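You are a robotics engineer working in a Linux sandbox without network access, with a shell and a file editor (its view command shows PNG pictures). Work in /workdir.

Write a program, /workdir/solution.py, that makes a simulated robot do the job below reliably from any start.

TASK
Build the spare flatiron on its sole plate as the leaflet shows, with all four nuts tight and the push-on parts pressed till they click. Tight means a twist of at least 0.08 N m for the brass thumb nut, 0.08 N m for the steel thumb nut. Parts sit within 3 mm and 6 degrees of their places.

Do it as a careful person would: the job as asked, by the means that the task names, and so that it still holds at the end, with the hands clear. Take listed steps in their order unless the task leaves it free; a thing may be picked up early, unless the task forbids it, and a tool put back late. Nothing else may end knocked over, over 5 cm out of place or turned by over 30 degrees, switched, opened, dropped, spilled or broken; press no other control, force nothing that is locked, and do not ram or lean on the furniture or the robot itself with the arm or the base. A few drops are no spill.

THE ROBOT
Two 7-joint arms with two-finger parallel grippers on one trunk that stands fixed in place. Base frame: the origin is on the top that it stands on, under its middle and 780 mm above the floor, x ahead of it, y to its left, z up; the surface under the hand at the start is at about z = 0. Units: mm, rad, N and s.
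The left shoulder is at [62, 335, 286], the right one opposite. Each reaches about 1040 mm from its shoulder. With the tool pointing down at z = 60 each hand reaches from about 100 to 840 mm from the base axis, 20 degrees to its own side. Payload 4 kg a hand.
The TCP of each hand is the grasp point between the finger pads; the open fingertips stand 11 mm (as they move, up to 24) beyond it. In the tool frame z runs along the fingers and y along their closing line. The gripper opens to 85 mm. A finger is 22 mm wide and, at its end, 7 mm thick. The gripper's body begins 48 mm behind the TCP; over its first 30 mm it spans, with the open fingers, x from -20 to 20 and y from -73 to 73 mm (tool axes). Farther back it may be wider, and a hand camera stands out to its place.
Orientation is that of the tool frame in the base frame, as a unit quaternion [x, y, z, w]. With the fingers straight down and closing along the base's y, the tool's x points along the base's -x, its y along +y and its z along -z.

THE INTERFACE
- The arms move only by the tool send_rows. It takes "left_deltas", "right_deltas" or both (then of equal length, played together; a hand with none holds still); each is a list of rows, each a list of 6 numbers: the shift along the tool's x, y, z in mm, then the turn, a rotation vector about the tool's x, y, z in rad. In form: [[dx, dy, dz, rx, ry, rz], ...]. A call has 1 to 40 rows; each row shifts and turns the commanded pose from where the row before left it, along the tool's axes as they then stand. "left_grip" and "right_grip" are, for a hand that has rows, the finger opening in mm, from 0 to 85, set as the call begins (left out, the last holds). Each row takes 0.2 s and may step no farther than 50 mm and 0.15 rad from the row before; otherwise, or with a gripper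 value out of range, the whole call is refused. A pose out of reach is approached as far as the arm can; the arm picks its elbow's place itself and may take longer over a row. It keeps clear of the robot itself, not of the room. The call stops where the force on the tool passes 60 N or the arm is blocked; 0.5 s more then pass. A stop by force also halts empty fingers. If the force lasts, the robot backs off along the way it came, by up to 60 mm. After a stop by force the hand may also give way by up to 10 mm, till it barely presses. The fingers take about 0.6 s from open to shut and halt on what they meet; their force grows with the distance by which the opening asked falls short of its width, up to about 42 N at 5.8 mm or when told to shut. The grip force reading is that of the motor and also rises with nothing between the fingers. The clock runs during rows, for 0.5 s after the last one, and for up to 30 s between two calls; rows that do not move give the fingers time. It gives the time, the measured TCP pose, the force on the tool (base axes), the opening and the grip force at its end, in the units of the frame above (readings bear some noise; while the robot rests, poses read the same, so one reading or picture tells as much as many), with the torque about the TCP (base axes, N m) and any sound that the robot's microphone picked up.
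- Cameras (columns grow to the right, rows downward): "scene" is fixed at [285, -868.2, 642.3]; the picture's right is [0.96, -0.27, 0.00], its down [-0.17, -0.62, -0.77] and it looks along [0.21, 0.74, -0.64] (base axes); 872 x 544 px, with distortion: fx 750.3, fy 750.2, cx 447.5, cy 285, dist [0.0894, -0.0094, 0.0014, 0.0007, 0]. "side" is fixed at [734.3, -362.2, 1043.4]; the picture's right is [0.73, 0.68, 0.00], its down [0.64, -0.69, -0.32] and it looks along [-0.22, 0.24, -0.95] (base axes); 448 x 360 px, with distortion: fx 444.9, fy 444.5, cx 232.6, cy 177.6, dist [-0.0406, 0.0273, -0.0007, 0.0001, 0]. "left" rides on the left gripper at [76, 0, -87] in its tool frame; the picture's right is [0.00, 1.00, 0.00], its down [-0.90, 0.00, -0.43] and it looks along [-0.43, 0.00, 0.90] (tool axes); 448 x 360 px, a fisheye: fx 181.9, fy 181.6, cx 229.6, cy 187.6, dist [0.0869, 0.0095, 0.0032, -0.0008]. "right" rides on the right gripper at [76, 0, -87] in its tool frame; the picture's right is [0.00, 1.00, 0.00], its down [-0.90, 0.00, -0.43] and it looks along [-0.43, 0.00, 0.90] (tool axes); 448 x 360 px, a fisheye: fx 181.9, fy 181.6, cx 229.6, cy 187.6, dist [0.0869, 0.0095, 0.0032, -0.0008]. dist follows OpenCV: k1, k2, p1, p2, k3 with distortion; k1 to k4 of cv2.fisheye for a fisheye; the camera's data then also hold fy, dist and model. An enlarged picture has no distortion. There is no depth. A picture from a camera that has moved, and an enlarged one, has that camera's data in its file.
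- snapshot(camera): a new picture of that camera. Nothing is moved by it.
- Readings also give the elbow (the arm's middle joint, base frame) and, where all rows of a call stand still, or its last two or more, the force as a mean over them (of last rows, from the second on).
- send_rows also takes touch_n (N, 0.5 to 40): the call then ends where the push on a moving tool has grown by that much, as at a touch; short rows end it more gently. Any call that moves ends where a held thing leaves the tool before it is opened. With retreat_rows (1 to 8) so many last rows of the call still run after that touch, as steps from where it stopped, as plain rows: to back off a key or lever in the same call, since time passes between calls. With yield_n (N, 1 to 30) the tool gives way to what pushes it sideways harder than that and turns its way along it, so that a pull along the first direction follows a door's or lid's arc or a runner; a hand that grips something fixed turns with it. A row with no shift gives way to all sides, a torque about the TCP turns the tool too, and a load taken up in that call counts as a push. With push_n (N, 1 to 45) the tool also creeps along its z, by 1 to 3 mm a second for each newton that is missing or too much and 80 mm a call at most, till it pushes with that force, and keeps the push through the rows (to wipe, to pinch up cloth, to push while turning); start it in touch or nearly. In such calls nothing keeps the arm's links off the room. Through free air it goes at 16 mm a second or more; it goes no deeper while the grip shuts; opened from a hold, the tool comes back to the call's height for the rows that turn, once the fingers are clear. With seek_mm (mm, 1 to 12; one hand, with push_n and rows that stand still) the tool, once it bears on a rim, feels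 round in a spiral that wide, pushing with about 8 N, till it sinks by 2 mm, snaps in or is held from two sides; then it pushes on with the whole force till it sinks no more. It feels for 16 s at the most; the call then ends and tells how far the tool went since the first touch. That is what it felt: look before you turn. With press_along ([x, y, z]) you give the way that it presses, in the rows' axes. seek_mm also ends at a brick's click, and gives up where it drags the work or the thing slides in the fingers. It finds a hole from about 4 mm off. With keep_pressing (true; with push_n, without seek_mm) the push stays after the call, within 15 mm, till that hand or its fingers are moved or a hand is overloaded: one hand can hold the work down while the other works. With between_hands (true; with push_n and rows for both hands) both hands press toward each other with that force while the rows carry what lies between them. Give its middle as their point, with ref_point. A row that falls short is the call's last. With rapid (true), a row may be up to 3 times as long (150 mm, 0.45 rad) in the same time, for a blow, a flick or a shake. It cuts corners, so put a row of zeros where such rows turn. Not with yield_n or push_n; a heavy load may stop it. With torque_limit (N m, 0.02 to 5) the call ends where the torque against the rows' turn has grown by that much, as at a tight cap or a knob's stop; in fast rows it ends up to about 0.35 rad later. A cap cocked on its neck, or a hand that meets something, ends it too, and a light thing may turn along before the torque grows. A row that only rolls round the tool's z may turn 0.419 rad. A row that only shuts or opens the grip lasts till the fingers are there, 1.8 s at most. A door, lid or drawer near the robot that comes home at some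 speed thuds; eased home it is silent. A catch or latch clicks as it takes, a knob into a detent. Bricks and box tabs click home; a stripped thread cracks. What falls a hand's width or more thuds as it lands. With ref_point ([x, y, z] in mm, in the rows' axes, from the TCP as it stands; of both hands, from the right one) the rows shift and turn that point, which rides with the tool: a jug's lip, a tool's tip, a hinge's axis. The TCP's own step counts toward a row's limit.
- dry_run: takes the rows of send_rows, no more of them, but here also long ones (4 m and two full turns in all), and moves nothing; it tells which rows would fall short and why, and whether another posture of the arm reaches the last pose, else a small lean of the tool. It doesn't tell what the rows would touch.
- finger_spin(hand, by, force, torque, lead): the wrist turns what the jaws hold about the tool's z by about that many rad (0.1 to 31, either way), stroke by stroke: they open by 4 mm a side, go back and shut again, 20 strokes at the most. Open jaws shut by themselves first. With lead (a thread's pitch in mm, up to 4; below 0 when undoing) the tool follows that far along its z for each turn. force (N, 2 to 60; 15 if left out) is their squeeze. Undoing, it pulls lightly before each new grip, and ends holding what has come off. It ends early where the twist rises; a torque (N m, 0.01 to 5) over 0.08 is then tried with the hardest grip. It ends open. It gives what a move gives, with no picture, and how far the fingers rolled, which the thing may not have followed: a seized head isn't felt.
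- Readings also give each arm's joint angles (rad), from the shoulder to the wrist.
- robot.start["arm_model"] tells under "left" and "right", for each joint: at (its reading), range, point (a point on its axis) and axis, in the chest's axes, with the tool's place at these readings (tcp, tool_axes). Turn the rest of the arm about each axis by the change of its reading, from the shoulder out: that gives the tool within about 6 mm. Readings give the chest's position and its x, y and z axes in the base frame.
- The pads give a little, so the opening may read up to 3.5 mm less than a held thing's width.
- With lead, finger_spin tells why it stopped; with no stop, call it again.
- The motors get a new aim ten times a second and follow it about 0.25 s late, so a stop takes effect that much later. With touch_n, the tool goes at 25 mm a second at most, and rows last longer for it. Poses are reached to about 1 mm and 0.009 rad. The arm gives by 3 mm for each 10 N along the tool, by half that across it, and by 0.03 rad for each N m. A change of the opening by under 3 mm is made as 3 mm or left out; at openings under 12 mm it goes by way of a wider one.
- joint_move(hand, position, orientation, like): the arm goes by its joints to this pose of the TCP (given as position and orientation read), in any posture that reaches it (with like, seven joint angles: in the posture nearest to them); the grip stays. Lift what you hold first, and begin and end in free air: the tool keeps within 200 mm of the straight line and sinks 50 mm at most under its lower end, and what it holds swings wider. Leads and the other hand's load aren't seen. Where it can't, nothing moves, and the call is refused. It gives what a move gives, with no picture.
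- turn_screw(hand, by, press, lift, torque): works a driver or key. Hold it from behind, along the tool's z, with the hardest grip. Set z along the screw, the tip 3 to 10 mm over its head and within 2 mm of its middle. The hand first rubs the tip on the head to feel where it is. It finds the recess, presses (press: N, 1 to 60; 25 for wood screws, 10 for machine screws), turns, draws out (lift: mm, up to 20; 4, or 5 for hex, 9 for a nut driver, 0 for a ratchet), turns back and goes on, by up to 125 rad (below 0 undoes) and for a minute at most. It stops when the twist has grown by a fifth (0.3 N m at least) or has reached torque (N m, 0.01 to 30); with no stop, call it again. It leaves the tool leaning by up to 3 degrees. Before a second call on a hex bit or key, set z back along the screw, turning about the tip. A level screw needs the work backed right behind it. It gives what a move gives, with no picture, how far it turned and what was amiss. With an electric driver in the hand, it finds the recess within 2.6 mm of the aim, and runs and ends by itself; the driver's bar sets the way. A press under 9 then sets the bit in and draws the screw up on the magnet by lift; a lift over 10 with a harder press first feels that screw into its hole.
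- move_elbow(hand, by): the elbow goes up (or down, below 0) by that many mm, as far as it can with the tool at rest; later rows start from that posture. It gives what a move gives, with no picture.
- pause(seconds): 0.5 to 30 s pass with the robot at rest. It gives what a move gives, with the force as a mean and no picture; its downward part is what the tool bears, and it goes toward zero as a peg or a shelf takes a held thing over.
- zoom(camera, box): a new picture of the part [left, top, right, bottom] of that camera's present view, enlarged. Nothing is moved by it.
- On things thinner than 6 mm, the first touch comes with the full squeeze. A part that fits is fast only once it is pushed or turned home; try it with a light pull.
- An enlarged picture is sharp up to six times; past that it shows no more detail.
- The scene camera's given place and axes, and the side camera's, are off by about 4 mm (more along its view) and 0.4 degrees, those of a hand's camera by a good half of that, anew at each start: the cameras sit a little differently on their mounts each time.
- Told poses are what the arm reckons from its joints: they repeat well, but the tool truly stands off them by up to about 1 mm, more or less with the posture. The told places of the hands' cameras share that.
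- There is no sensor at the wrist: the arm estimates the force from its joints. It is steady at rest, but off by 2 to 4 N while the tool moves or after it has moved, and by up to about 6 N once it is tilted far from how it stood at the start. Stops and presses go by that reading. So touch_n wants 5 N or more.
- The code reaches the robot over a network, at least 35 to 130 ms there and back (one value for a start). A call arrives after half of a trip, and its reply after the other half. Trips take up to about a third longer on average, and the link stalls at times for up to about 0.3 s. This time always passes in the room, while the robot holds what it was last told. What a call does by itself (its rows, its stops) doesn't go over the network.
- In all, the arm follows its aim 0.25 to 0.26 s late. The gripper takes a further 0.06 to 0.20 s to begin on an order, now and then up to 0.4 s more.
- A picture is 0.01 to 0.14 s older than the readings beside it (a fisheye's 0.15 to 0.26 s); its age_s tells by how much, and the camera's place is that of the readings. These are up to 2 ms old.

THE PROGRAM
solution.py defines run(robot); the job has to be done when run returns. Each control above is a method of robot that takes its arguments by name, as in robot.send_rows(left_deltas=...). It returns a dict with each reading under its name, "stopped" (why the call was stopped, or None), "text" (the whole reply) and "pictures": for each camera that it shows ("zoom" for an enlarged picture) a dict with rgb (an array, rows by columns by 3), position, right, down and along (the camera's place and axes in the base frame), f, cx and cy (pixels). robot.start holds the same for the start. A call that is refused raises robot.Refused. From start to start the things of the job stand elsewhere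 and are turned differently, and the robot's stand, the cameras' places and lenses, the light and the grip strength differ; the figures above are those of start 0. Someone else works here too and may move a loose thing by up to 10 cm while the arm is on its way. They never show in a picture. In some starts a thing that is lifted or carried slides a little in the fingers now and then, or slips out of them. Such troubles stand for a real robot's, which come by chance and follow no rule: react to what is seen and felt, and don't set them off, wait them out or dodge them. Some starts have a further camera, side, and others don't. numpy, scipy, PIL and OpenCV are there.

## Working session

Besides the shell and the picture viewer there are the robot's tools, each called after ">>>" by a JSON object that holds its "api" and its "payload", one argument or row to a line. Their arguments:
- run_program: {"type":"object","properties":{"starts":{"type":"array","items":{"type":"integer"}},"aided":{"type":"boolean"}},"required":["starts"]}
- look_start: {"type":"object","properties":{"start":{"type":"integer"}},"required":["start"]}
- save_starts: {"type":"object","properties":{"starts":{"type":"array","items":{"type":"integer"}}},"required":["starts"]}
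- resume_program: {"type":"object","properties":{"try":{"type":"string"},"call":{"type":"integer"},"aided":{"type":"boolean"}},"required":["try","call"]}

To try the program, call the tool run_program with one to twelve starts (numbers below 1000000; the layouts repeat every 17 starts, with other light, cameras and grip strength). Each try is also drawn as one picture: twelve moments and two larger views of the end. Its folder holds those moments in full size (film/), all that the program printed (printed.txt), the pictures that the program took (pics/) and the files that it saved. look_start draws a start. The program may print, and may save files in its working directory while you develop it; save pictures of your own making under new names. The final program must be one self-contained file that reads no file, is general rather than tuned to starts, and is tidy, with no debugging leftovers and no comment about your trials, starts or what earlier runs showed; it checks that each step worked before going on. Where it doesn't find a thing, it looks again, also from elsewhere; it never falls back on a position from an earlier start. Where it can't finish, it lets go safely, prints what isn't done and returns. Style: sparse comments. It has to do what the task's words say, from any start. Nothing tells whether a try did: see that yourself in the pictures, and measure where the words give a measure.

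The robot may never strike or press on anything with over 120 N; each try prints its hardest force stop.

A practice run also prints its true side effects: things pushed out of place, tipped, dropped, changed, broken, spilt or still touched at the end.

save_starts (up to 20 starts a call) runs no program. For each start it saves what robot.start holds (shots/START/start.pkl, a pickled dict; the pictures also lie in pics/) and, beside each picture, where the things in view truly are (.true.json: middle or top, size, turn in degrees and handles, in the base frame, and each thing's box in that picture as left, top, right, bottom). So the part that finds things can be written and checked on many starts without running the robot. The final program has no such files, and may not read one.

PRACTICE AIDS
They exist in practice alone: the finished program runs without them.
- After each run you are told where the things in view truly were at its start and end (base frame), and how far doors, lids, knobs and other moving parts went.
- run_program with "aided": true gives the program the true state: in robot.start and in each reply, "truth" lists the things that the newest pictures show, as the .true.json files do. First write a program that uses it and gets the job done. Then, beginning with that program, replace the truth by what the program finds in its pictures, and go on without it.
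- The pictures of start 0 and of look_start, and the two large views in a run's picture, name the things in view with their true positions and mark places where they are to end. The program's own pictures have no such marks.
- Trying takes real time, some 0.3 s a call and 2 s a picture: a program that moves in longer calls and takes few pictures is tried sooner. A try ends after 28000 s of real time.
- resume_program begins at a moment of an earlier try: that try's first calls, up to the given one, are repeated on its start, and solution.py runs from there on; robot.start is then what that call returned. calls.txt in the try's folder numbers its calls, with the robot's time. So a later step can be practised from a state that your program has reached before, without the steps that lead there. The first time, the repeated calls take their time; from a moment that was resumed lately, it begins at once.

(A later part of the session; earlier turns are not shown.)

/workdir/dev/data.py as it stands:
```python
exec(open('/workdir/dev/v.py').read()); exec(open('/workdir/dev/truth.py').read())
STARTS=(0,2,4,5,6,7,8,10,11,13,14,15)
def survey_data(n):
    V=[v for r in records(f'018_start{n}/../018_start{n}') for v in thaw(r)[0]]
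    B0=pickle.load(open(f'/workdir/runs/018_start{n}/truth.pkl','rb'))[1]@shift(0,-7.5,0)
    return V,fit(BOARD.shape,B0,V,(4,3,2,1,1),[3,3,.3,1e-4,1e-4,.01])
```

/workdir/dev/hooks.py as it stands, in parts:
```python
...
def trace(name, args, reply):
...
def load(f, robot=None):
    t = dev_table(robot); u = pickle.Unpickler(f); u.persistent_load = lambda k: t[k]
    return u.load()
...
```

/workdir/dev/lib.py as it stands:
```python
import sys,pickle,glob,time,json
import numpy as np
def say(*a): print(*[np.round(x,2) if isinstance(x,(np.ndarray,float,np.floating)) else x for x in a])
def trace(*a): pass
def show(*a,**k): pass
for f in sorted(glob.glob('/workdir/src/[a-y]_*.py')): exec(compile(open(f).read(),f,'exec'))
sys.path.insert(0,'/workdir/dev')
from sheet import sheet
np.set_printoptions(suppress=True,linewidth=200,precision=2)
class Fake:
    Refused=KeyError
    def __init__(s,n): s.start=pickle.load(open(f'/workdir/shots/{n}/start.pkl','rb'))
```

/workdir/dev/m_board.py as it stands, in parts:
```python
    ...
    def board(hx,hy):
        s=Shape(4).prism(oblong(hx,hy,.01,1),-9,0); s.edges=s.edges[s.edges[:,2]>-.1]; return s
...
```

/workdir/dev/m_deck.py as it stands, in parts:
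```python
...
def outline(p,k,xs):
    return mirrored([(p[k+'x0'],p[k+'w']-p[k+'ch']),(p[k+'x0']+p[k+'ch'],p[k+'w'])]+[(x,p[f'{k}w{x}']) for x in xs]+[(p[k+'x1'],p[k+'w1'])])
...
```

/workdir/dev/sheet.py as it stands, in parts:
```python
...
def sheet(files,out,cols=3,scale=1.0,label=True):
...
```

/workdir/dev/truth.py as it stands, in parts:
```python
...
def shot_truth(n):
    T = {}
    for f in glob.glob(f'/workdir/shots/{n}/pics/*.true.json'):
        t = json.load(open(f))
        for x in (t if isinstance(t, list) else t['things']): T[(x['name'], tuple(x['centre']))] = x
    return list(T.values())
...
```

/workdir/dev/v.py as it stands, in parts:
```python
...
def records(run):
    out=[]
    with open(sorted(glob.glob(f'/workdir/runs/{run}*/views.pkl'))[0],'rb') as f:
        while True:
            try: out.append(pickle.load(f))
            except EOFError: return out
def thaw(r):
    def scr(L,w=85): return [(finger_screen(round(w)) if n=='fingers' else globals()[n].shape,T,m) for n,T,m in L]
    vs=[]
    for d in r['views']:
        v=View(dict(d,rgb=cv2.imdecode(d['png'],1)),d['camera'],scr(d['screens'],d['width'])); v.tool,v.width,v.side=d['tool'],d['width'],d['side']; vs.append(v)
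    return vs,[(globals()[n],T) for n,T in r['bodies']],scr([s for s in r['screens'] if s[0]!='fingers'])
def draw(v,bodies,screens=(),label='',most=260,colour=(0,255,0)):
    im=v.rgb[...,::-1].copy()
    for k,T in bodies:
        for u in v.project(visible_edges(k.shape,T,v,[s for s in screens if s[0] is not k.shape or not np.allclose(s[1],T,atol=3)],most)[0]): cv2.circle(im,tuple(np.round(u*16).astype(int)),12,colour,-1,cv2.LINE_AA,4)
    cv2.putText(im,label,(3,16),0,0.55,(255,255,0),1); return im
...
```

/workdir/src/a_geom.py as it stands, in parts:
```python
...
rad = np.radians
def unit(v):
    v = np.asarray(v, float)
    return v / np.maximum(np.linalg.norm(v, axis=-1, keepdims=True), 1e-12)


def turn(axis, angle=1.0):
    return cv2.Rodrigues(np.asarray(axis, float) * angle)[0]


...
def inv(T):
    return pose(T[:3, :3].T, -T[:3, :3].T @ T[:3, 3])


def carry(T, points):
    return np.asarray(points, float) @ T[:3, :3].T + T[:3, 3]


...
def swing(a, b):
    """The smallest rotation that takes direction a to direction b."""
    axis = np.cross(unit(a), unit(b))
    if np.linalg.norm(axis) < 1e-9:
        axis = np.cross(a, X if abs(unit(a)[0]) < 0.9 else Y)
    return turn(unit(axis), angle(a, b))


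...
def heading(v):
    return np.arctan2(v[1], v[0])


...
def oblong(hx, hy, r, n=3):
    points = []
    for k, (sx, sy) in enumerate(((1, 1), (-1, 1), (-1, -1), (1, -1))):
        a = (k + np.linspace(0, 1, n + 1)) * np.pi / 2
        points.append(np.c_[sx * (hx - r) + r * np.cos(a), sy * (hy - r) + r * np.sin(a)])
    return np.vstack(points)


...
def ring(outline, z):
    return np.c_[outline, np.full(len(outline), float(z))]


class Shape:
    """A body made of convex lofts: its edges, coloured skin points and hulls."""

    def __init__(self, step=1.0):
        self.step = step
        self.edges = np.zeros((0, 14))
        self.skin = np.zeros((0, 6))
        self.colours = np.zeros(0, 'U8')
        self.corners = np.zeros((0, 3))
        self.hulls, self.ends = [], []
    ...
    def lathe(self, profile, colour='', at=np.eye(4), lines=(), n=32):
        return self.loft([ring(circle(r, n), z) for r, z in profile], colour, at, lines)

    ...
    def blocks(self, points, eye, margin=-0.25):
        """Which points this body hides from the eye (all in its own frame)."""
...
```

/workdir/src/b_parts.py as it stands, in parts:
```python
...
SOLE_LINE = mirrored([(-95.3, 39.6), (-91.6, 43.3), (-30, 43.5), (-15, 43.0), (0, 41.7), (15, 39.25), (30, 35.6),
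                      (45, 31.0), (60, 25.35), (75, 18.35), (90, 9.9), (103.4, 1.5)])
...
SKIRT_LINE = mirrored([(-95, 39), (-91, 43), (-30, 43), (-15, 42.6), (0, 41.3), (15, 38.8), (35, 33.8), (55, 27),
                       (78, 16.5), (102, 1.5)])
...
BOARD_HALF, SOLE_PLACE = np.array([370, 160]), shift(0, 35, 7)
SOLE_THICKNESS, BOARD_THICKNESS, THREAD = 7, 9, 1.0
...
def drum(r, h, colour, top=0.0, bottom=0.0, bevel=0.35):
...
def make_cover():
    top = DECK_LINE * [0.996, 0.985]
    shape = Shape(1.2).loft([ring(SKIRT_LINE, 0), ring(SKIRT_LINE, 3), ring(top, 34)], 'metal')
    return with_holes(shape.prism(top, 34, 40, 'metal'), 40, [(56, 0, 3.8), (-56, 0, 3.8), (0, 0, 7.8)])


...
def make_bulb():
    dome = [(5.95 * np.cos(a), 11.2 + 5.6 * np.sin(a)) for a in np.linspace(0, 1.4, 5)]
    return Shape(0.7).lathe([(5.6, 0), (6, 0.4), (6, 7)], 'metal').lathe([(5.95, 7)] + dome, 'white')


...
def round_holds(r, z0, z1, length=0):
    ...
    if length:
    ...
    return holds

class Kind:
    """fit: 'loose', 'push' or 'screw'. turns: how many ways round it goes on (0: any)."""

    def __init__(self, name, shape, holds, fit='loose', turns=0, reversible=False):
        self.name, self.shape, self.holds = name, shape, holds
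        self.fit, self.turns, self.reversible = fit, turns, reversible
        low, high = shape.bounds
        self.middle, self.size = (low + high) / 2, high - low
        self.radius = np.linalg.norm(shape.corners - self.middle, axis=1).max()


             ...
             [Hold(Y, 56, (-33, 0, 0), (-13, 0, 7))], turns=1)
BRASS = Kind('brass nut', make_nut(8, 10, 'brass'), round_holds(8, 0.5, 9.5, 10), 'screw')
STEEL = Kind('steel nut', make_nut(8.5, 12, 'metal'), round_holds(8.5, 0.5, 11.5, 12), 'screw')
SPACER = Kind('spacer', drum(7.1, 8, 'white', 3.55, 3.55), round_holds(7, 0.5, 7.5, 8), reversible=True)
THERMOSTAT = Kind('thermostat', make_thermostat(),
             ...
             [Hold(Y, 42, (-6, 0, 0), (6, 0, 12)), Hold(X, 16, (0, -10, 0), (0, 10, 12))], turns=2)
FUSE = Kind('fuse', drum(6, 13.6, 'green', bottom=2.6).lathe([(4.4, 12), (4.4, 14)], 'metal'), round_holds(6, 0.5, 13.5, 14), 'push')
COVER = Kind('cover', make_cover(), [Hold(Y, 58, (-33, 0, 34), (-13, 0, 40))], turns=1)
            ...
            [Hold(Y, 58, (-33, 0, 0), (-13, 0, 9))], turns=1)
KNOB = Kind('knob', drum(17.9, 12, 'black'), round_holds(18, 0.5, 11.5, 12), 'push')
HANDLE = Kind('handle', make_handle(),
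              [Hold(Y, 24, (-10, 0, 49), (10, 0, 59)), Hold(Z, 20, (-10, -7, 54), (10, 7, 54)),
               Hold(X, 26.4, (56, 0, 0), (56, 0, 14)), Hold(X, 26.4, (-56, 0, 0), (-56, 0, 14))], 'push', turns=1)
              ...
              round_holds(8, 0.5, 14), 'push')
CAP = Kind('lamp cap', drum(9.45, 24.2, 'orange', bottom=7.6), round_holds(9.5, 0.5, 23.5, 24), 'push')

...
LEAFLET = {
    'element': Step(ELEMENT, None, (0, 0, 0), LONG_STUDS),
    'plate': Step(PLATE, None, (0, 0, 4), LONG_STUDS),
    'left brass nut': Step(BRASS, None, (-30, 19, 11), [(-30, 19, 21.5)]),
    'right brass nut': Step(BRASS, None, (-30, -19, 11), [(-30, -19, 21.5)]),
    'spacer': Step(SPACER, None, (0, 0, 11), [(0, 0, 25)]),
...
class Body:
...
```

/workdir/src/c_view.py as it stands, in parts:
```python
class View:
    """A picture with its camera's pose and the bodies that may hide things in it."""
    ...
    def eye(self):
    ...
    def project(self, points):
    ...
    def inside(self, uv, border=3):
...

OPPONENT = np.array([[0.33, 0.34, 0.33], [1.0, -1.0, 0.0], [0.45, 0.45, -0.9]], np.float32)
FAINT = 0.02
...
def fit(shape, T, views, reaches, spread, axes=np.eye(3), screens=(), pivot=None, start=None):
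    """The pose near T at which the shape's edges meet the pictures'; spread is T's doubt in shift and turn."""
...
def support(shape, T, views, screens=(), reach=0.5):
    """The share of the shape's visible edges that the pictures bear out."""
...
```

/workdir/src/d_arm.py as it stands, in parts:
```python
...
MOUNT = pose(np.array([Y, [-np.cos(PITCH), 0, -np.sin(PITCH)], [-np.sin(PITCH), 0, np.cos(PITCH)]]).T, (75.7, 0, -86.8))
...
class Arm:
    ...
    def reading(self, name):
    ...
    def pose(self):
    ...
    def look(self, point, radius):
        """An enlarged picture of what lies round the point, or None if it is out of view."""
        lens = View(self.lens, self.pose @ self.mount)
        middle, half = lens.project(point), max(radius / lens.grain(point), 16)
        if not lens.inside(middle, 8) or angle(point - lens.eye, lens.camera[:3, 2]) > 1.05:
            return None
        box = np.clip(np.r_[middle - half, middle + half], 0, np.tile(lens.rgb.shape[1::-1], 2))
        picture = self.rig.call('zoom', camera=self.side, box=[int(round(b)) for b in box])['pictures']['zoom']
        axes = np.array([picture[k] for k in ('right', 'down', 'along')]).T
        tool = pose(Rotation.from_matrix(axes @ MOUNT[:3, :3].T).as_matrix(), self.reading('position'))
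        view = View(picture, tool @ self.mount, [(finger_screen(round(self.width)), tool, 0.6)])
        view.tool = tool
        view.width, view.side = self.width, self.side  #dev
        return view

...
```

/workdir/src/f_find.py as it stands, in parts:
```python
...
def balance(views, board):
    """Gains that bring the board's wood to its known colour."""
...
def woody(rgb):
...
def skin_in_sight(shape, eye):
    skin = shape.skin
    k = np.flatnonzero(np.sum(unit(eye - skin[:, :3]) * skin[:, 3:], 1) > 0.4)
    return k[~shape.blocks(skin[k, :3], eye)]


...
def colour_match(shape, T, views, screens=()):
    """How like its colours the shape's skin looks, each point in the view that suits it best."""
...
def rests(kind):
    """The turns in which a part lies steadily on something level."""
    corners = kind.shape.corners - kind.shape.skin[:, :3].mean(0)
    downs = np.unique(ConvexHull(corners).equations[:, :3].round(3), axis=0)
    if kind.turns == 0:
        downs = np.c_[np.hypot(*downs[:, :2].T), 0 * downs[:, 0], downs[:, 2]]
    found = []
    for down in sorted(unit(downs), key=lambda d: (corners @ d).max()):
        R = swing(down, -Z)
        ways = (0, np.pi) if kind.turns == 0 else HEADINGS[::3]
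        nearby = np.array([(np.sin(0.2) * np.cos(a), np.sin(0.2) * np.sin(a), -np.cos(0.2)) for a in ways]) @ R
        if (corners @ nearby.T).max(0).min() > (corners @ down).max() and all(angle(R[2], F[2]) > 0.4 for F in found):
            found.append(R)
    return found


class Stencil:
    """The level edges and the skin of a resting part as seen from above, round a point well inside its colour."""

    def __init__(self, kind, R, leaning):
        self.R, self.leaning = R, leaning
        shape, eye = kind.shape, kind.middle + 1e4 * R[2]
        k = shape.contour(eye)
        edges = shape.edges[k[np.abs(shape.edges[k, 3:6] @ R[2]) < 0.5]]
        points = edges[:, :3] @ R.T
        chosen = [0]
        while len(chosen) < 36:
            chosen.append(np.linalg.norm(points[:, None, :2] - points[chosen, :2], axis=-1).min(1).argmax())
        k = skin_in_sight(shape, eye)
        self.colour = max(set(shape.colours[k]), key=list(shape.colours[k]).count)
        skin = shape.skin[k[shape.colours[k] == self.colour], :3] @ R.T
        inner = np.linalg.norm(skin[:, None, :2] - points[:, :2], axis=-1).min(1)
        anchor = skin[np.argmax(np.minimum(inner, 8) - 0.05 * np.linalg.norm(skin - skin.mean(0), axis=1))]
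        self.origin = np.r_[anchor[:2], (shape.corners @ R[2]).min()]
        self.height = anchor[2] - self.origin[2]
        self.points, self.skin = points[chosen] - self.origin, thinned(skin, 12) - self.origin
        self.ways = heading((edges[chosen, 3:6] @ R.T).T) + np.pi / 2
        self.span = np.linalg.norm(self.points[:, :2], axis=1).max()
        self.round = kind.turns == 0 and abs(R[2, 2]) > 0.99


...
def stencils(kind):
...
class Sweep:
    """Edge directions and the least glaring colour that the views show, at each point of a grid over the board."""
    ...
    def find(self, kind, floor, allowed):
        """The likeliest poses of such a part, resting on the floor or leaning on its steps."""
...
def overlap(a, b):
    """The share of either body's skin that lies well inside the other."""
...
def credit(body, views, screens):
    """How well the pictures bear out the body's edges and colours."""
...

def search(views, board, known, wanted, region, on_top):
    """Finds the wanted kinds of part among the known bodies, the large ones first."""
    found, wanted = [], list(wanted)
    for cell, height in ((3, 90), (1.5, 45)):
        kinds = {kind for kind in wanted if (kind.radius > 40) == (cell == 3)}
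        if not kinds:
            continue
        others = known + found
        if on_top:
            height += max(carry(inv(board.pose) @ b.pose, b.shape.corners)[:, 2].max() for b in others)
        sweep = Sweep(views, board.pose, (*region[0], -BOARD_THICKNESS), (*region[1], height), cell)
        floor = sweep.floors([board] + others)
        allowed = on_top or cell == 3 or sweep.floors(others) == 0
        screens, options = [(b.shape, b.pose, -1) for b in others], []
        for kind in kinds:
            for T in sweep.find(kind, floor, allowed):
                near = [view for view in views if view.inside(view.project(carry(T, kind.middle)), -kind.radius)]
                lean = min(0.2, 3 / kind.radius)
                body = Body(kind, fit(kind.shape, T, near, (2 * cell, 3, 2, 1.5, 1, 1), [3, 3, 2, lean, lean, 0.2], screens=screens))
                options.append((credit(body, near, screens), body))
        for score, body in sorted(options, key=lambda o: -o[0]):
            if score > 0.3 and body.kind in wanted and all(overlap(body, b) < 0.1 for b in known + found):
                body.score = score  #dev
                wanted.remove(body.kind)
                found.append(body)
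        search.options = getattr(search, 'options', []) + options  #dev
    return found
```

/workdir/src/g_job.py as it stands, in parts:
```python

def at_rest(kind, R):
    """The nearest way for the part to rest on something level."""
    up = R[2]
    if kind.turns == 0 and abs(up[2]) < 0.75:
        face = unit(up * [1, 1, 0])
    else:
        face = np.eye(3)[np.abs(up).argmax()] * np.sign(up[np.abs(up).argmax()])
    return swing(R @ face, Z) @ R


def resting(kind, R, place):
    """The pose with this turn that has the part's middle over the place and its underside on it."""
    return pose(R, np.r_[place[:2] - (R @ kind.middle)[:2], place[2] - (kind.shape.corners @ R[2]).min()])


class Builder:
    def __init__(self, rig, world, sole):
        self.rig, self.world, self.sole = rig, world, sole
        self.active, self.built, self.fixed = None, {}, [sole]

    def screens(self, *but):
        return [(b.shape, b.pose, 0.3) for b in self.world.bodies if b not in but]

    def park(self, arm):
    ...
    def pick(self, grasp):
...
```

```bash
cd /workdir && grep -h calibration runs/018_start*/log.txt | awk '{print $4,$NF}' | tr '\n' ';'; rm -f pics/s.png; cat > /tmp/a.py <<'EOF'
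exec(open('/workdir/dev/v.py').read())
ims=[]
for run in ('015_start0','017','015_start1'):
  for i,r in enumerate(records(run)):
    if r['tag'] in ('pick knob','pick fuse','pick brass nut','pick steel nut'):
        vs,b,s=thaw(r); ims+=[draw(v,[],s,f"{i} {r['tag']}") for v in vs]
print(len(ims)); sheet(ims[:24],'/workdir/pics/s.png',8,0.36)
EOF
python3 /tmp/a.py
```

```text
right 0.91;left 0.86;right 0.95;left 0.86;right 0.92;left 0.86;right 0.93;left 0.88;right 0.92;left 0.85;right 0.94;left 0.88;right 0.92;left 0.91;right 0.9;left 0.89;right 0.93;left 0.91;right 0.93;left 0.86;right 0.93;left 0.85;right 0.92;left 0.84;12
```

View /workdir/pics/s.png

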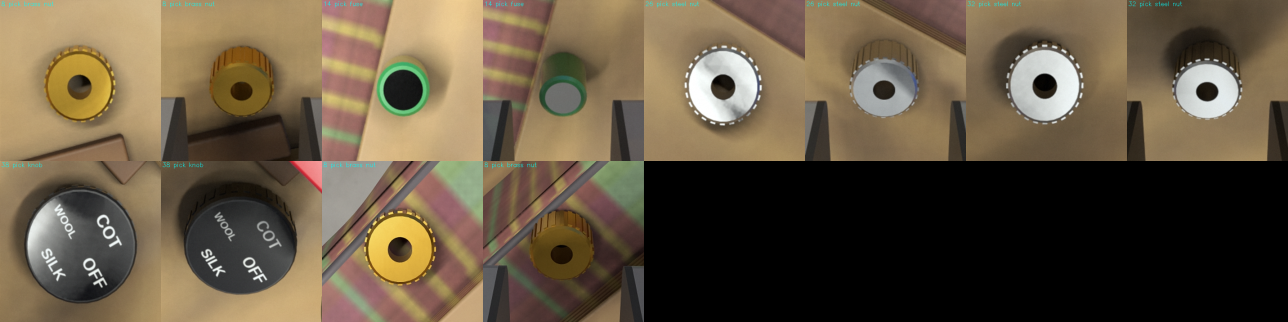

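```bash
cd /workdir && mkdir -p old && cp -r src old/src_ctx1 && python3 - <<'EOF'
import re
def sub(f,a,b,n=1):
    s=open(f).read(); assert s.count(a)>=1,(f,a); open(f,'w').write(s.replace(a,b) if n==0 else s.replace(a,b,n))
f='src/b_parts.py'
sub(f,"ring(SKIRT_LINE, 3), ring(top, 34)], 'metal')","ring(SKIRT_LINE, 3), ring(top, 34)])")
sub(f,"(6, 0.4), (6, 7)], 'metal')","(6, 0.4), (6, 7)])")
sub(f,'''    """fit: 'loose', 'push' or 'screw'. turns: how many ways round it goes on (0: any)."""

    def __init__(self, name, shape, holds, fit='loose', turns=0, reversible=False):
        self.name, self.shape, self.holds = name, shape, holds
        self.fit, self.turns, self.reversible = fit, turns, reversible
''','''    """fit: 'loose', 'push' or 'screw'. turns: how many ways round it goes on (0: any).

    socket: the radius of the rim that tells the underside, where both ends have the same outline.
    """

    def __init__(self, name, shape, holds, fit='loose', turns=0, socket=0.0):
        self.name, self.shape, self.holds = name, shape, holds
        self.fit, self.turns, self.socket = fit, turns, socket
''')
sub(f,"round_holds(8, 0.5, 9.5, 10), 'screw')","round_holds(8, 0.5, 9.5, 10), 'screw', socket=3.85)")
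sub(f,"round_holds(8.5, 0.5, 11.5, 12), 'screw')","round_holds(8.5, 0.5, 11.5, 12), 'screw', socket=3.85)")
sub(f,"round_holds(7, 0.5, 7.5, 8), reversible=True)","round_holds(7, 0.5, 7.5, 8))")
sub(f,""".lathe([(4.4, 12), (4.4, 14)], 'metal'), round_holds(6, 0.5, 13.5, 14), 'push')""",""".lathe([(4.4, 12), (4.4, 14)]),
            round_holds(6, 0.5, 13.5, 14), 'push', socket=2.6)""")
sub(f,"drum(17.9, 12, 'black'), round_holds(18, 0.5, 11.5, 12), 'push')","drum(17.9, 12, 'black'), round_holds(18, 0.5, 11.5, 12), 'push', socket=3.6)")
sub(f,"round_holds(9.5, 0.5, 23.5, 24), 'push')","round_holds(9.5, 0.5, 23.5, 24), 'push', socket=7.6)")
f='src/a_geom.py'
sub(f,'''"""A body made of convex lofts: its edges, coloured skin points and hulls."""''','''"""A body made of convex lofts: its edges, hulls and skin points (a mirror's have no colour)."""''')
f='src/f_find.py'
sub(f,"    return k[~shape.blocks(skin[k, :3], eye)]","    return k[~shape.blocks(skin[k, :3], eye) & (shape.colours[k] != '')]")
sub(f,'''    corners = kind.shape.corners - kind.shape.skin[:, :3].mean(0)
''','''    if kind.radius > 40 and kind is not HANDLE:
        return [np.eye(3)]
    corners = kind.shape.corners - kind.shape.skin[:, :3].mean(0)
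''')
sub(f,"(np.sin(0.2) * np.cos(a), np.sin(0.2) * np.sin(a), -np.cos(0.2))","(np.sin(0.45) * np.cos(a), np.sin(0.45) * np.sin(a), -np.cos(0.45))")
EOF
cat > /tmp/a.py <<'EOF'
exec(open('/workdir/dev/data.py').read())
for k in dict.fromkeys(s.kind for s in LEAFLET.values()):
    print(k.name,[R[2].round(2).tolist() for R in rests(k)],[(str(s.colour),round(s.height)) for s in stencils(k) if not s.leaning])
EOF
python3 /tmp/a.py
```

```text
heating element [[0.0, 0.0, 1.0]] [('beige', 4)]
pressure plate [[0.0, 0.0, 1.0]] [('black', 7)]
brass nut [[-0.0, 0.0, -1.0], [0.0, 0.0, 1.0], [-1.0, 0.0, 0.0]] [('brass', 10), ('brass', 10), ('brass', 16)]
spacer [[-0.0, 0.0, -1.0], [0.0, 0.0, 1.0], [-1.0, 0.0, 0.0]] [('white', 8), ('white', 8), ('white', 14)]
thermostat [[0.0, 0.0, 1.0], [0.0, 0.79, -0.61], [-0.0, -0.79, -0.61], [-0.36, 0.0, -0.93]] [('brass', 11), ('blue', 12), ('blue', 12), ('blue', 11)]
spindle [[-1.0, 0.0, 0.0], [0.0, 0.0, 1.0]] [('yellow', 12), ('yellow', 23)]
terminal block [[0.0, 0.0, 1.0], [1.0, 0.0, 0.0], [-1.0, 0.0, 0.0], [0.7, 0.0, -0.71], [-0.7, 0.0, -0.71], [-0.0, 0.32, -0.95], [0.0, -0.32, -0.95], [0.0, 1.0, 0.0], [0.0, -1.0, 0.0]] [('brown', 12), ('brown', 16), ('brown', 16), ('brown', 14), ('brown', 14), ('brown', 22), ('brown', 15), ('brown', 42), ('brown', 42)]
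fuse [[-0.0, 0.0, -1.0], [-1.0, 0.0, 0.0], [0.0, 0.0, 1.0]] [('green', 14), ('green', 12), ('green', 13)]
cover [[0.0, 0.0, 1.0]] [('metal', 40)]
deck [[0.0, 0.0, 1.0]] [('red', 9)]
steel nut [[-0.0, 0.0, -1.0], [0.0, 0.0, 1.0], [-1.0, 0.0, 0.0]] [('metal', 12), ('metal', 12), ('metal', 17)]
knob [[0.0, 0.0, 1.0], [-0.0, 0.0, -1.0], [-1.0, 0.0, 0.0]] [('black', 12), ('black', 12), ('black', 31)]
handle [[0.0, 1.0, -0.02], [0.0, -1.0, -0.02], [-0.02, 0.0, -1.0], [0.0, 0.0, 1.0]] [('red', 24), ('red', 24), ('red', 31), ('red', 64)]
bulb [[-1.0, 0.0, -0.01], [0.0, 0.0, 1.0]] [('white', 12), ('white', 17)]
cord sleeve [[-1.0, 0.0, -0.09], [0.0, 0.0, 1.0], [-0.0, 0.0, -1.0]] [('grey', 14), ('grey', 38), ('grey', 38)]
lamp cap [[-1.0, 0.0, 0.0], [0.0, 0.0, 1.0], [-0.0, 0.0, -1.0]] [('orange', 19), ('orange', 24), ('orange', 24)]
```

```bash
cd /workdir && python3 - <<'EOF'
def sub(f,a,b,n=1):
    s=open(f).read(); assert s.count(a)>=1,(f,a); open(f,'w').write(s.replace(a,b) if n==0 else s.replace(a,b,n))
f='src/f_find.py'
sub(f,"""        nearby = np.array([(np.sin(0.45) * np.cos(a), np.sin(0.45) * np.sin(a), -np.cos(0.45)) for a in ways]) @ R
""","""        nearby = unit([(t * np.cos(a), t * np.sin(a), -1) for a in ways for t in (0.15, 0.3)]) @ R
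""")
sub(f,'''class Stencil:
''','''def at_rest(kind, R):
    """The nearest way for the part to rest on something level."""
    ups = [F[2] for F in rests(kind)]
    if kind.turns == 0:
        ups = [turn(Z, heading(R[2])) @ [np.hypot(*up[:2]), 0, up[2]] for up in ups]
    return swing(R @ max(ups, key=lambda up: up @ R[2]), Z) @ R


def resting(kind, R, place):
    """The pose with this turn that has the part's middle over the place and its underside on it."""
    return pose(R, np.r_[place[:2] - (R @ kind.middle)[:2], place[2] - (kind.shape.corners @ R[2]).min()])


def flipped(kind, T):
    return T @ pose(turn(X, np.pi), (0, 0, kind.size[2]))


class Stencil:
''')
s=open(f).read()
s=s[:s.index('def search(')]+'''def refined(body, views, screens, floors, reach):
    """The body fitted to the pictures: resting level on one of the floors, unless they show it leaning."""
    kind, lean = body.kind, min(0.2, 4 / body.kind.radius)
    reaches = [r for r in (6, 4.5, 3, 2, 1.5, 1, 0.7) if r <= reach]
    free = fit(kind.shape, body.pose, views, reaches, [3, 3, 2, lean, lean, 0.2], screens=screens)
    best = support(kind.shape, free, views, screens) - 0.06, free
    for T in (free, body.pose):
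        R, middle = at_rest(kind, T[:3, :3]), carry(T, kind.middle)
        T = min((resting(kind, R, np.r_[middle[:2], z]) for z in floors), key=lambda L: abs(carry(L, kind.middle) - middle)[2])
        T = fit(kind.shape, T, views, reaches[-5:] + [0.5], [3, 3, 0.5, 1e-4, 1e-4, 0.2], screens=screens)
        best = max(best, (support(kind.shape, T, views, screens), T), key=lambda b: b[0])
    return Body(kind, best[1])


def search(views, board, known, wanted, region, on_top):
    """Finds the wanted kinds of part among the known bodies, the large and the plain ones first."""
    found, wanted, sweeps = [], list(wanted), {}
    floors = board.pose[2, 3] + np.array([-BOARD_THICKNESS, 0, SOLE_THICKNESS])
    for cell, height, bar in ((3, 90, 0.3), (1.5, 45, 0.5), (1.5, 45, 0.33)):
        kinds = [kind for kind in dict.fromkeys(wanted) if (kind.radius > 40) == (cell == 3)]
        if not kinds:
            continue
        others = known + found
        if cell not in sweeps:
            height += on_top * max(carry(inv(board.pose) @ b.pose, b.shape.corners)[:, 2].max() for b in others)
            sweeps = {cell: Sweep(views, board.pose, (*region[0], -BOARD_THICKNESS), (*region[1], height), cell)}
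        sweep = sweeps[cell]
        floor = sweep.floors([board] + others)
        allowed = on_top or cell == 3 or sweep.floors(others) == 0
        screens, options = [(b.shape, b.pose, -1) for b in others], []
        for kind in kinds:
            for T in sweep.find(kind, floor, allowed):
                near = [view for view in views if view.inside(view.project(carry(T, kind.middle)), -kind.radius)]
                lean = min(0.2, 3 / kind.radius)
                body = Body(kind, fit(kind.shape, T, near, (2 * cell, 3, 2, 1.5, 1, 1), [3, 3, 2, lean, lean, 0.2], screens=screens))
                options.append((credit(body, near, screens), body, near))
        for score, body, near in sorted(options, key=lambda o: -o[0]):
            if score > bar and body.kind in wanted and all(overlap(body, b) < 0.1 for b in known + found):
                wanted.remove(body.kind)
                found.append(refined(body, near, screens, floors, 2))
                found[-1].score = score
        search.options = getattr(search, 'options', []) + [o[:2] for o in options]  #dev
    return found


def find_board(views):
    """The board's rough pose: the oblong of wood that has the sole plate in its place."""
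    cell, half, corner = 4, 108, np.array([-400, -1000, BOARD_THICKNESS])
    grid = corner + cell * np.stack(np.mgrid[:450, :500, :1], -1)[:, :, 0]
    votes, count = np.zeros(grid.shape[:2], np.float32), 0
    for view in views:
        uv = view.project(grid)
        seen = view.inside(uv) & ((grid - view.eye) @ view.camera[:3, 2] > 0)
        votes += seen * (2 * woody(view.pick(view.rgb, uv)) - 1)
        count += seen
    votes /= np.maximum(count, 1)
    best = -np.inf, None
    for yaw in rad(np.arange(0, 360, 1.5)):
        R, pattern = turn(Z, yaw), np.zeros((2 * half + 1,) * 2, np.float32)
        for line, weight in ((oblong(*BOARD_HALF + 20, 1), -1), (oblong(*BOARD_HALF, 1), 1), (SOLE_LINE + SOLE_PLACE[:2, 3], -3)):
            cv2.fillConvexPoly(pattern, (line @ R[1::-1, :2].T / cell + half).round().astype(np.int32), weight)
        _, score, _, (j, i) = cv2.minMaxLoc(cv2.matchTemplate(votes, pattern, cv2.TM_CCORR))
        best = max(best, (score / np.prod(2 * BOARD_HALF / cell), pose(R, grid[i + half, j + half])), key=lambda b: b[0])
    say('board', best[0], best[1][:3, 3], np.degrees(heading(best[1][:3, 0])))  #dev
    return best[1] if best[0] > 0.15 else None
'''
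open(f,'w').write(s)
f='src/g_job.py'
s=open(f).read()
s='\n\n'+s[s.index('class Builder:'):]
open(f,'w').write(s)
f='src/c_view.py'
sub(f,'''OPPONENT =''','''def told_camera(picture):
    return pose(np.array([picture[k] for k in ('right', 'down', 'along')]).T, picture['position'])


OPPONENT =''')
f='src/d_arm.py'
sub(f,"""        axes = np.array([picture[k] for k in ('right', 'down', 'along')]).T
        tool = pose(Rotation.from_matrix(axes @ MOUNT[:3, :3].T).as_matrix(), self.reading('position'))
""","""        tool = pose(Rotation.from_matrix((told_camera(picture) @ inv(MOUNT))[:3, :3]).as_matrix(), self.reading('position'))
""")
EOF
cat > dev/t_board.py <<'EOF'
exec(open('/workdir/dev/lib.py').read()); exec(open('/workdir/dev/truth.py').read())
import os
for n in map(int,sys.argv[1:] or sorted(os.listdir('/workdir/shots'),key=int)):
    st=Fake(n).start; P=st['pictures']; say=lambda *a: out.append(a[1])
    el=[t for t in shot_truth(n) if 'element' in t['name']][0]; o=np.array(el['centre'])-[244,-152,18]
    Bt=pose(turn(Z,rad(45)),np.array([477,-25,16])+o)@inv(SOLE_PLACE); line=''
    for names in (list(P),['scene']):
        out=[]; t=time.time(); B=find_board([View(P[k],told_camera(P[k])) for k in names])
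        line+=f' | {len(names)} {out[0]:.2f} '+('None' if B is None else f'{(inv(Bt)@B)[:3,3].round()} {np.degrees(heading(B[:3,0])):.1f}')
    print(n,line,f'{time.time()-t:.1f}s')
EOF
export OMP_NUM_THREADS=1 OPENBLAS_NUM_THREADS=1; python3 dev/t_board.py
```

```text
0  | 4 0.83 [3. 5. 0.] 45.0 | 1 0.87 [11.  8.  0.] 45.0 0.4s
1  | 4 0.73 [0. 2. 0.] 45.0 | 1 0.72 [-6. -9.  0.] 45.0 0.4s
2  | 4 0.74 [-1. -2.  0.] 45.0 | 1 0.95 [ 2. 12.  0.] 45.0 0.4s
3  | 4 0.72 [0. 2. 0.] 45.0 | 1 0.96 [3. 5. 0.] 45.0 0.4s
4  | 4 0.90 [6. 2. 0.] 45.0 | 1 0.87 [20.  5.  0.] 45.0 0.4s
5  | 4 0.88 [6. 2. 0.] 45.0 | 1 0.86 [6. 8. 0.] 45.0 0.4s
6  | 4 0.87 [-3. -0.  0.] 45.0 | 1 0.94 [11. -3.  0.] 45.0 0.4s
7  | 4 0.79 [0. 8. 0.] 45.0 | 1 0.86 [-8. 11.  0.] 45.0 0.4s
8  | 4 0.73 [ 2. -5.  0.] 45.0 | 1 0.97 [-1. -8.  0.] 45.0 0.4s
9  | 4 0.84 [-3. -0.  0.] 45.0 | 1 0.90 [6. 8. 0.] 45.0 0.4s
10  | 4 0.83 [-3. -0.  0.] 45.0 | 1 0.72 [ 6. 14.  0.] 45.0 0.4s
11  | 4 0.89 [0. 2. 0.] 45.0 | 1 0.90 [ 6. -3.  0.] 45.0 0.4s
12  | 4 0.83 [-1. -2.  0.] 45.0 | 1 0.87 [-12.  -2.   0.] 45.0 0.4s
13  | 4 0.82 [-3. -0.  0.] 45.0 | 1 0.83 [ 0. -3.  0.] 45.0 0.3s
14  | 4 0.84 [ 0. -3.  0.] 45.0 | 1 0.80 [11.  2.  0.] 45.0 0.3s
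15  | 4 0.88 [0. 2. 0.] 45.0 | 1 0.90 [-8.  5.  0.] 45.0 0.3s
16  | 4 0.84 [-3. -0.  0.] 45.0 | 1 0.87 [-6.  2.  0.] 45.0 0.3s
```

```bash
cd /workdir && export OMP_NUM_THREADS=1 OPENBLAS_NUM_THREADS=1; (python3 dev/t_find.py 0 2 4 5 6 7 > /tmp/f1.txt 2>&1 &  python3 dev/t_find.py 8 10 11 13 14 15 > /tmp/f2.txt 2>&1; wait); cat /tmp/f1.txt /tmp/f2.txt
```

```text
0 40s  elem 63(19) plat 61(18) nut 64 !MISSING(32) spac 53(28) ther 46(17) spin 53(23) bloc 56(43) fuse 46(17) cove 54(26) deck 68(27) nut 53 50(43) knob 55(27) hand 55(13) bulb 47!T9/90(38) slee 40(29) cap 61(24)
2 36s  elem 67(22) plat 65(21) nut 47 37(38) spac 63!T161/0(45) ther 51!FAR7(26) spin 47(23) bloc 64(38) fuse 41(18) cove 58(25) deck 69(28) nut 53 36!FAR3(44) knob 58!T180/0(31) hand 54(13) bulb 49!FAR4(50) slee 43(27) cap 59(25)
4 32s  elem 73(20) plat 62(20) nut 63 63(0) spac 59(28) ther 54(18) spin !MISSING(32) bloc 56(38) fuse 43(20) cove 54(23) deck 71(34) nut 58 51(39) knob 58(21) hand 57(15) bulb 45!T17/90(43) slee 42(27) cap 67(25)
5 38s  elem 76(17) plat 64(18) nut 66 64(40) spac 65(30) ther 51(11) spin 46!FAR6(22) bloc 55!FAR6(44) fuse 49(23) cove 57(28) deck 71(30) nut 56 53(36) knob 58!T180/0(26) hand 64(13) bulb 46!T0/90(45) slee 38(29) cap 62(23)
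6 39s  elem 73(20) plat 67(19) nut 68 63(0) spac 61(27) ther 46(16) spin 49(26) bloc 59(45) fuse 52(11) cove 51(26) deck 73(28) nut 51 50(30) knob 60(26) hand 63(13) bulb 38!FAR4(45) slee 37(29) cap 52(29)
7 38s  elem 76(18) plat 67(21) nut 71 69(25) spac 69(29) ther 57(18) spin 54(23) bloc 64(42) fuse 47(18) cove 64(28) deck 75(30) nut 55 !MISSING(38) knob 60!T180/0(26) hand 65(15) bulb 41!FAR328(49) slee 47(30) cap 62(23)
8 35s  elem 68(21) plat 66(19) nut 67 59(23) spac 60!T180/0(25) ther 48(17) spin 55(27) bloc 59(40) fuse 46(25) cove 64(25) deck 71(35) nut 54 54(53) knob 52(26) hand 59(12) bulb 53(44) slee 39(27) cap 71(24)
10 31s  elem 75(18) plat 67(18) nut 69 64(32) spac 65(28) ther 55(15) spin 65(24) bloc 53(44) fuse 49(22) cove 59(25) deck 73(31) nut 54 51(45) knob 57(24) hand 65(19) bulb 37!T0/90(37) slee 39(28) cap 69(24)
11 33s  elem 74(17) plat 67(21) nut 68 66(25) spac 62!T180/0(31) ther 60(14) spin 50(24) bloc 40!FAR304(33) fuse 50(14) cove 60(25) deck 73(30) nut 58 53(30) knob 47(26) hand 66(15) bulb 46!T0/90(49) slee 43(27) cap 70(31)
13 38s  elem 74(17) plat 67(19) nut 68 64(0) spac 72!T165/0(32) ther 53(16) spin 57(22) bloc 55(40) fuse 48(23) cove 59(28) deck 70(30) nut 54 43(39) knob 55!T180/0(27) hand 60(14) bulb 60!T13/87(48) slee 48(34) cap 67(29)
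14 39s  elem 71(19) plat 65(21) nut 62 !MISSING(28) spac 65!T180/0(33) ther 57(17) spin 53(22) bloc 64(37) fuse 43(21) cove 59(28) deck 72(31) nut 59 53(34) knob 56(27) hand 64(20) bulb 44!T0/88(49) slee !MISSING(32) cap 63(27)
15 38s  elem 77(17) plat 68(18) nut 72 68(18) spac 58!T180/0(31) ther 48!FAR12(19) spin 52(20) bloc 63(38) fuse 57(25) cove 59(26) deck 71(25) nut 52 42(39) knob 54(25) hand 66(19) bulb 54!T0/90(48) slee 39(29) cap 64(29)
```

```bash
cd /workdir && export OMP_NUM_THREADS=1 OPENBLAS_NUM_THREADS=1; cat > /tmp/a.py <<'EOF'
exec(open('/workdir/dev/data.py').read())
acc={}
for n in STARTS:
    V,B=survey_data(n); g=balance(V,B)
    for v in V: v.gains=g
    for name,T in pickle.load(open(f'/tmp/found{n}.pkl','rb')):
        k=globals()[name]; near=[v for v in V if v.inside(v.project(carry(T,k.middle)),10)]
        key=name+(' lying' if abs(T[2,2])<.5 else '')
        best=[]
        for v in near:
            kk=skin_in_sight(k.shape,carry(inv(T),v.eye)); cs=list(k.shape.colours[kk]); c=max(set(cs),key=cs.count)
            kk=kk[k.shape.colours[kk]==c]; p=carry(T,k.shape.skin[kk,:3]); p=p[v.inside(v.project(p))]
            best.append(np.median(v.pick(v.rgb,v.project(p))*g,0))
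        if near: acc.setdefault(key,[]).append(np.r_[support(k.shape,T,near),colour_match(k.shape,T,near),min(best,key=sum)])
for k,a in sorted(acc.items()):
    a=np.array(a); print(f'{k:18s}',len(a),'sup',np.percentile(a[:,0],[0,50]),'col',np.percentile(a[:,1],[0,50]),'rgb',np.median(a[:,2:],0),a[:,2:].std(0))
EOF
python3 /tmp/a.py
```

```text
BLOCK              11 sup [0.44 0.74] col [0.54 0.62] rgb [0.41 0.31 0.23] [0.12 0.1  0.11]
BLOCK lying        1 sup [0.66 0.66] col [0.78 0.78] rgb [0.61 0.42 0.35] [0. 0. 0.]
BRASS              21 sup [0.69 0.77] col [0.46 0.75] rgb [0.71 0.53 0.2 ] [0.14 0.15 0.11]
BRASS lying        1 sup [0.48 0.48] col [0.61 0.61] rgb [0.45 0.3  0.09] [0. 0. 0.]
BULB               10 sup [0.4  0.49] col [0.77 0.81] rgb [0.74 0.66 0.57] [0.15 0.14 0.12]
BULB lying         2 sup [0.53 0.55] col [0.61 0.73] rgb [0.64 0.6  0.58] [0.2  0.22 0.23]
CAP lying          12 sup [0.62 0.73] col [0.68 0.76] rgb [0.87 0.45 0.14] [0.11 0.11 0.09]
COVER              12 sup [0.56 0.64] col [0.78 0.87] rgb [0.48 0.47 0.48] [0.06 0.06 0.06]
DECK               12 sup [0.79 0.85] col [0.68 0.73] rgb [1.   0.29 0.33] [0.07 0.03 0.03]
ELEMENT            12 sup [0.63 0.83] col [0.85 0.89] rgb [0.81 0.72 0.57] [0.07 0.07 0.07]
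FUSE               10 sup [0.66 0.69] col [0.35 0.4 ] rgb [0.32 0.35 0.21] [0.04 0.05 0.04]
FUSE lying         2 sup [0.59 0.6 ] col [0.64 0.68] rgb [0.29 0.53 0.32] [0.01 0.06 0.02]
HANDLE             3 sup [0.81 0.82] col [0.65 0.65] rgb [0.44 0.09 0.07] [0.01 0.   0.  ]
HANDLE lying       9 sup [0.67 0.74] col [0.63 0.67] rgb [0.92 0.2  0.23] [0.23 0.05 0.08]
KNOB               12 sup [0.74 0.82] col [0.34 0.48] rgb [0.2  0.19 0.2 ] [0.03 0.03 0.02]
PLATE              12 sup [0.73 0.82] col [0.59 0.62] rgb [0.3  0.29 0.3 ] [0.02 0.02 0.02]
SLEEVE             1 sup [0.45 0.45] col [0.74 0.74] rgb [0.63 0.62 0.65] [0. 0. 0.]
SLEEVE lying       10 sup [0.43 0.51] col [0.64 0.69] rgb [0.48 0.47 0.47] [0.07 0.07 0.08]
SPACER             12 sup [0.62 0.74] col [0.6  0.74] rgb [0.91 0.88 0.87] [0.08 0.08 0.09]
SPINDLE            1 sup [0.76 0.76] col [0.73 0.73] rgb [0.8  0.6  0.15] [0. 0. 0.]
SPINDLE lying      10 sup [0.54 0.59] col [0.66 0.76] rgb [0.9  0.73 0.2 ] [0.06 0.07 0.07]
STEEL              21 sup [0.38 0.68] col [0.49 0.61] rgb [0.66 0.64 0.64] [0.17 0.18 0.2 ]
STEEL lying        2 sup [0.52 0.52] col [0.6  0.62] rgb [0.41 0.37 0.36] [0.04 0.03 0.04]
THERMOSTAT         12 sup [0.52 0.7 ] col [0.4  0.54] rgb [0.71 0.6  0.37] [0.17 0.13 0.11]
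```

```bash
cd /workdir && grep -h -A1 "twist" runs/01[5-7]_start0/log.txt | cut -c1-200; grep -h heard runs/*/log.txt | sed 's/.*heard/heard/' | cut -c1-60 | sort | uniq -c; sed -n '/^25[4-9] /,/^300 /p' runs/015_start0/trace.txt | cut -c1-210 | sed 's/real [0-9]* cpu [0-9]*//' | awk '{print}' | grep -o "^[0-9]* [0-9.]*\|rows'.*" | paste - - | cut -c1-170 | head -50
```

```text
[185 301s] twist 1 [[ 0.05  0.03  0.01  0.06 -0.05  0.01  0.01 -0.09 -0.11 -0.14 -0.11 -0.14 -0.12 -0.14]
 [16.   16.   16.   16.   16.   16.   15.7  15.7  15.7  15.7  15.7  15.1  15.1  15.1 ]]
[187 302s] twist -1 [[-0.29 -0.35]
 [15.1  15.1 ]]
--
[630 1055s] twist 1 [[-0.11 -0.07 -0.17 -0.17 -0.17 -0.08  0.05  0.08  0.08 -0.04 -0.03 -0.12 -0.06 -0.04]
 [16.   16.   16.   16.   16.   16.   16.   16.   16.   16.   16.   16.   16.   16.  ]]
      3 heard: snap
```

```bash
cd /workdir && python3 - <<'EOF'
import re
for run,a,b in (('015_start0',253,290),('017_start0',569,616)):
    out=[]
    for l in open(f'runs/{run}/trace.txt'):
        n=int(l.split()[0])
        if a<n<b:
            m=re.search(r"_grip': ([\d.]+)",l); w=re.search(r"\] ([\d.]+) \[",l)
            out.append(f"{n}:{'elbow' if 'move_elbow' in l else m and m.group(1)}>{w and w.group(1)}")
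    print(run,' '.join(out))
EOF
sed -n 1,45p runs/013_start0/log.txt | cut -c1-220 | grep -v "views" | head -30
```

```text
015_start0 
017_start0 570:None>24.1 571:14.0>16.0 572:25.0>24.9 573:elbow>24.9 574:14.0>16.8 575:25.0>24.9 576:elbow>24.9 577:14.0>15.7 578:25.0>25.2 579:elbow>25.2 580:14.0>16.8 581:25.0>25.2 582:elbow>25.2 583:14.0>15.7 584:25.0>25.2 585:elbow>25.2 586:14.0>16.8 587:25.0>25.2 588:elbow>25.2 589:14.0>15.7 590:25.0>25.2 591:elbow>25.2 592:14.0>16.8 593:25.0>25.2 594:elbow>25.2 595:14.0>15.7 596:25.0>25.2 597:elbow>25.2 598:14.0>16.8 599:25.0>25.2 600:elbow>25.2 601:14.0>15.7 602:25.0>25.2 603:elbow>25.2 604:14.0>16.8 605:25.0>25.2 606:elbow>25.2 607:14.0>15.7 608:25.0>25.2 609:elbow>25.2 610:14.0>16.8 611:25.0>25.2 612:elbow>25.2 613:0.0>16.0 614:25.0>24.9 615:25.0>24.9
[153 229s] strokes right -222.86 1.99
[162 241s] nut [0.61 1.56 3.27] 0.74 False
[164 246s] stroke 20.53 2.0 False [-0.23 -0.07  0.12] [-1.2  0.4  0.9] 16.0 585.0
[166 251s] stroke 18.53 1.99 False [-0.07  0.2  -0.04] [ 0.8  1.8 -0.7] 14.8 592.0
[168 257s] stroke 16.53 2.0 False [-0.32 -0.03  0.01] [-1.   1.5  1.7] 16.0 595.0
[170 265s] stroke 14.54 1.99 False [-0.44  0.06 -0.05] [-0.2  2.2 -1.7] 14.8 594.1
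[172 270s]    reply send_rows {'right_deltas': '9 rows', 'right_grip': 0.0, 'torque_limit': 0.3} | stopped in row 5 (right hand): the torque grew by the amount asked; the commanded pose is  | 
[172 270s] stroke 12.54 0.38 True [-0.58 -0.07 -0.03] [-1.4  2.3 -0.7] 16.0 598.2
[175 276s] stroke 12.16 1.0 False [-0.39  0.31 -0.13] [ 0.5  1.8 -0.4] 14.8 600.0
[177 281s] stroke 11.16 1.99 False [-0.28 -0.11 -0.02] [-0.5  1.  -0.8] 15.7 596.0
[179 287s]    reply send_rows {'right_deltas': '15 rows', 'right_grip': 0.0, 'torque_limit': 0.2} | stopped in row 9 (right hand): the torque grew by the amount asked; the commanded pose is  | 
[179 287s] stroke 9.16 0.93 True [-0.08  0.24  0.04] [ 1.3 -0.3 -0.8] 15.1 599.8
[182 293s]    reply send_rows {'right_deltas': '15 rows', 'right_grip': 0.0, 'torque_limit': 0.2} | stopped in row 8 (right hand): the torque grew by the amount asked; the commanded pose is  | 
[182 293s] stroke 8.23 0.32 True [-0.26 -0.13 -0.07] [-1.2  1.2 -1.5] 14.8 599.0
[192 301s] nut [0.86 1.31 1.82] 0.78 True
[194 305s]    reply send_rows {'right_deltas': '9 rows', 'right_grip': 0.0, 'torque_limit': 0.3} | stopped in row 6 (right hand): the torque grew by the amount asked; the commanded pose is  | 
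[194 305s] stroke 11.44 0.72 True [-0.22 -0.06  0.02] [-0.4 -0.3  0.1] 16.0 599.9
[197 311s]    reply send_rows {'right_deltas': '15 rows', 'right_grip': 0.0, 'torque_limit': 0.2} | stopped in row 8 (right hand): the torque grew by the amount asked; the commanded pose is  | 
[197 311s] stroke 10.71 0.37 True [-0.11 -0.01 -0.02] [-1.  -0.5  0. ] 16.0 598.1
[207 320s] nut [1.16 1.23 1.71] 0.73 True
[207 320s] ===== tight real 362 cpu 1
[210 329s] over 0.3 1.2 [-0.41 -0.07 -0.12] [-1.2  1.9  1.2] 15.1
[213 332s] [[480.0, -25.0, 24.0, 45.0], [342.0, -425.0, 7.0, -43.0], [444.0, -32.0, 34.0, -86.0]]
[215 339s] over 0.5 1.2 [-0.27 -0.14 -0.13] [-1.2  1.4  0.1] 16.0
[218 342s] [[480.0, -24.0, 24.0, 45.0], [342.0, -425.0, 7.0, -43.0], [444.0, -32.0, 33.0, -155.0]]
[220 350s] over 2.0 1.2 [-0.23 -0.09 -0.15] [-1.   1.4  0.4] 14.8
[223 353s] [[480.0, -24.0, 24.0, 45.0], [342.0, -425.0, 7.0, -43.0], [444.0, -32.0, 33.0, 136.0]]
[225 360s] over 2.0 1.21 [-0.28  0.17 -0.27] [-0.4  0.5 -0.9] 16.0
[228 363s] [[479.0, -25.0, 24.0, 45.0], [342.0, -425.0, 7.0, -43.0], [444.0, -32.0, 33.0, 67.0]]
[228 363s] ===== end real 520 cpu 1
```

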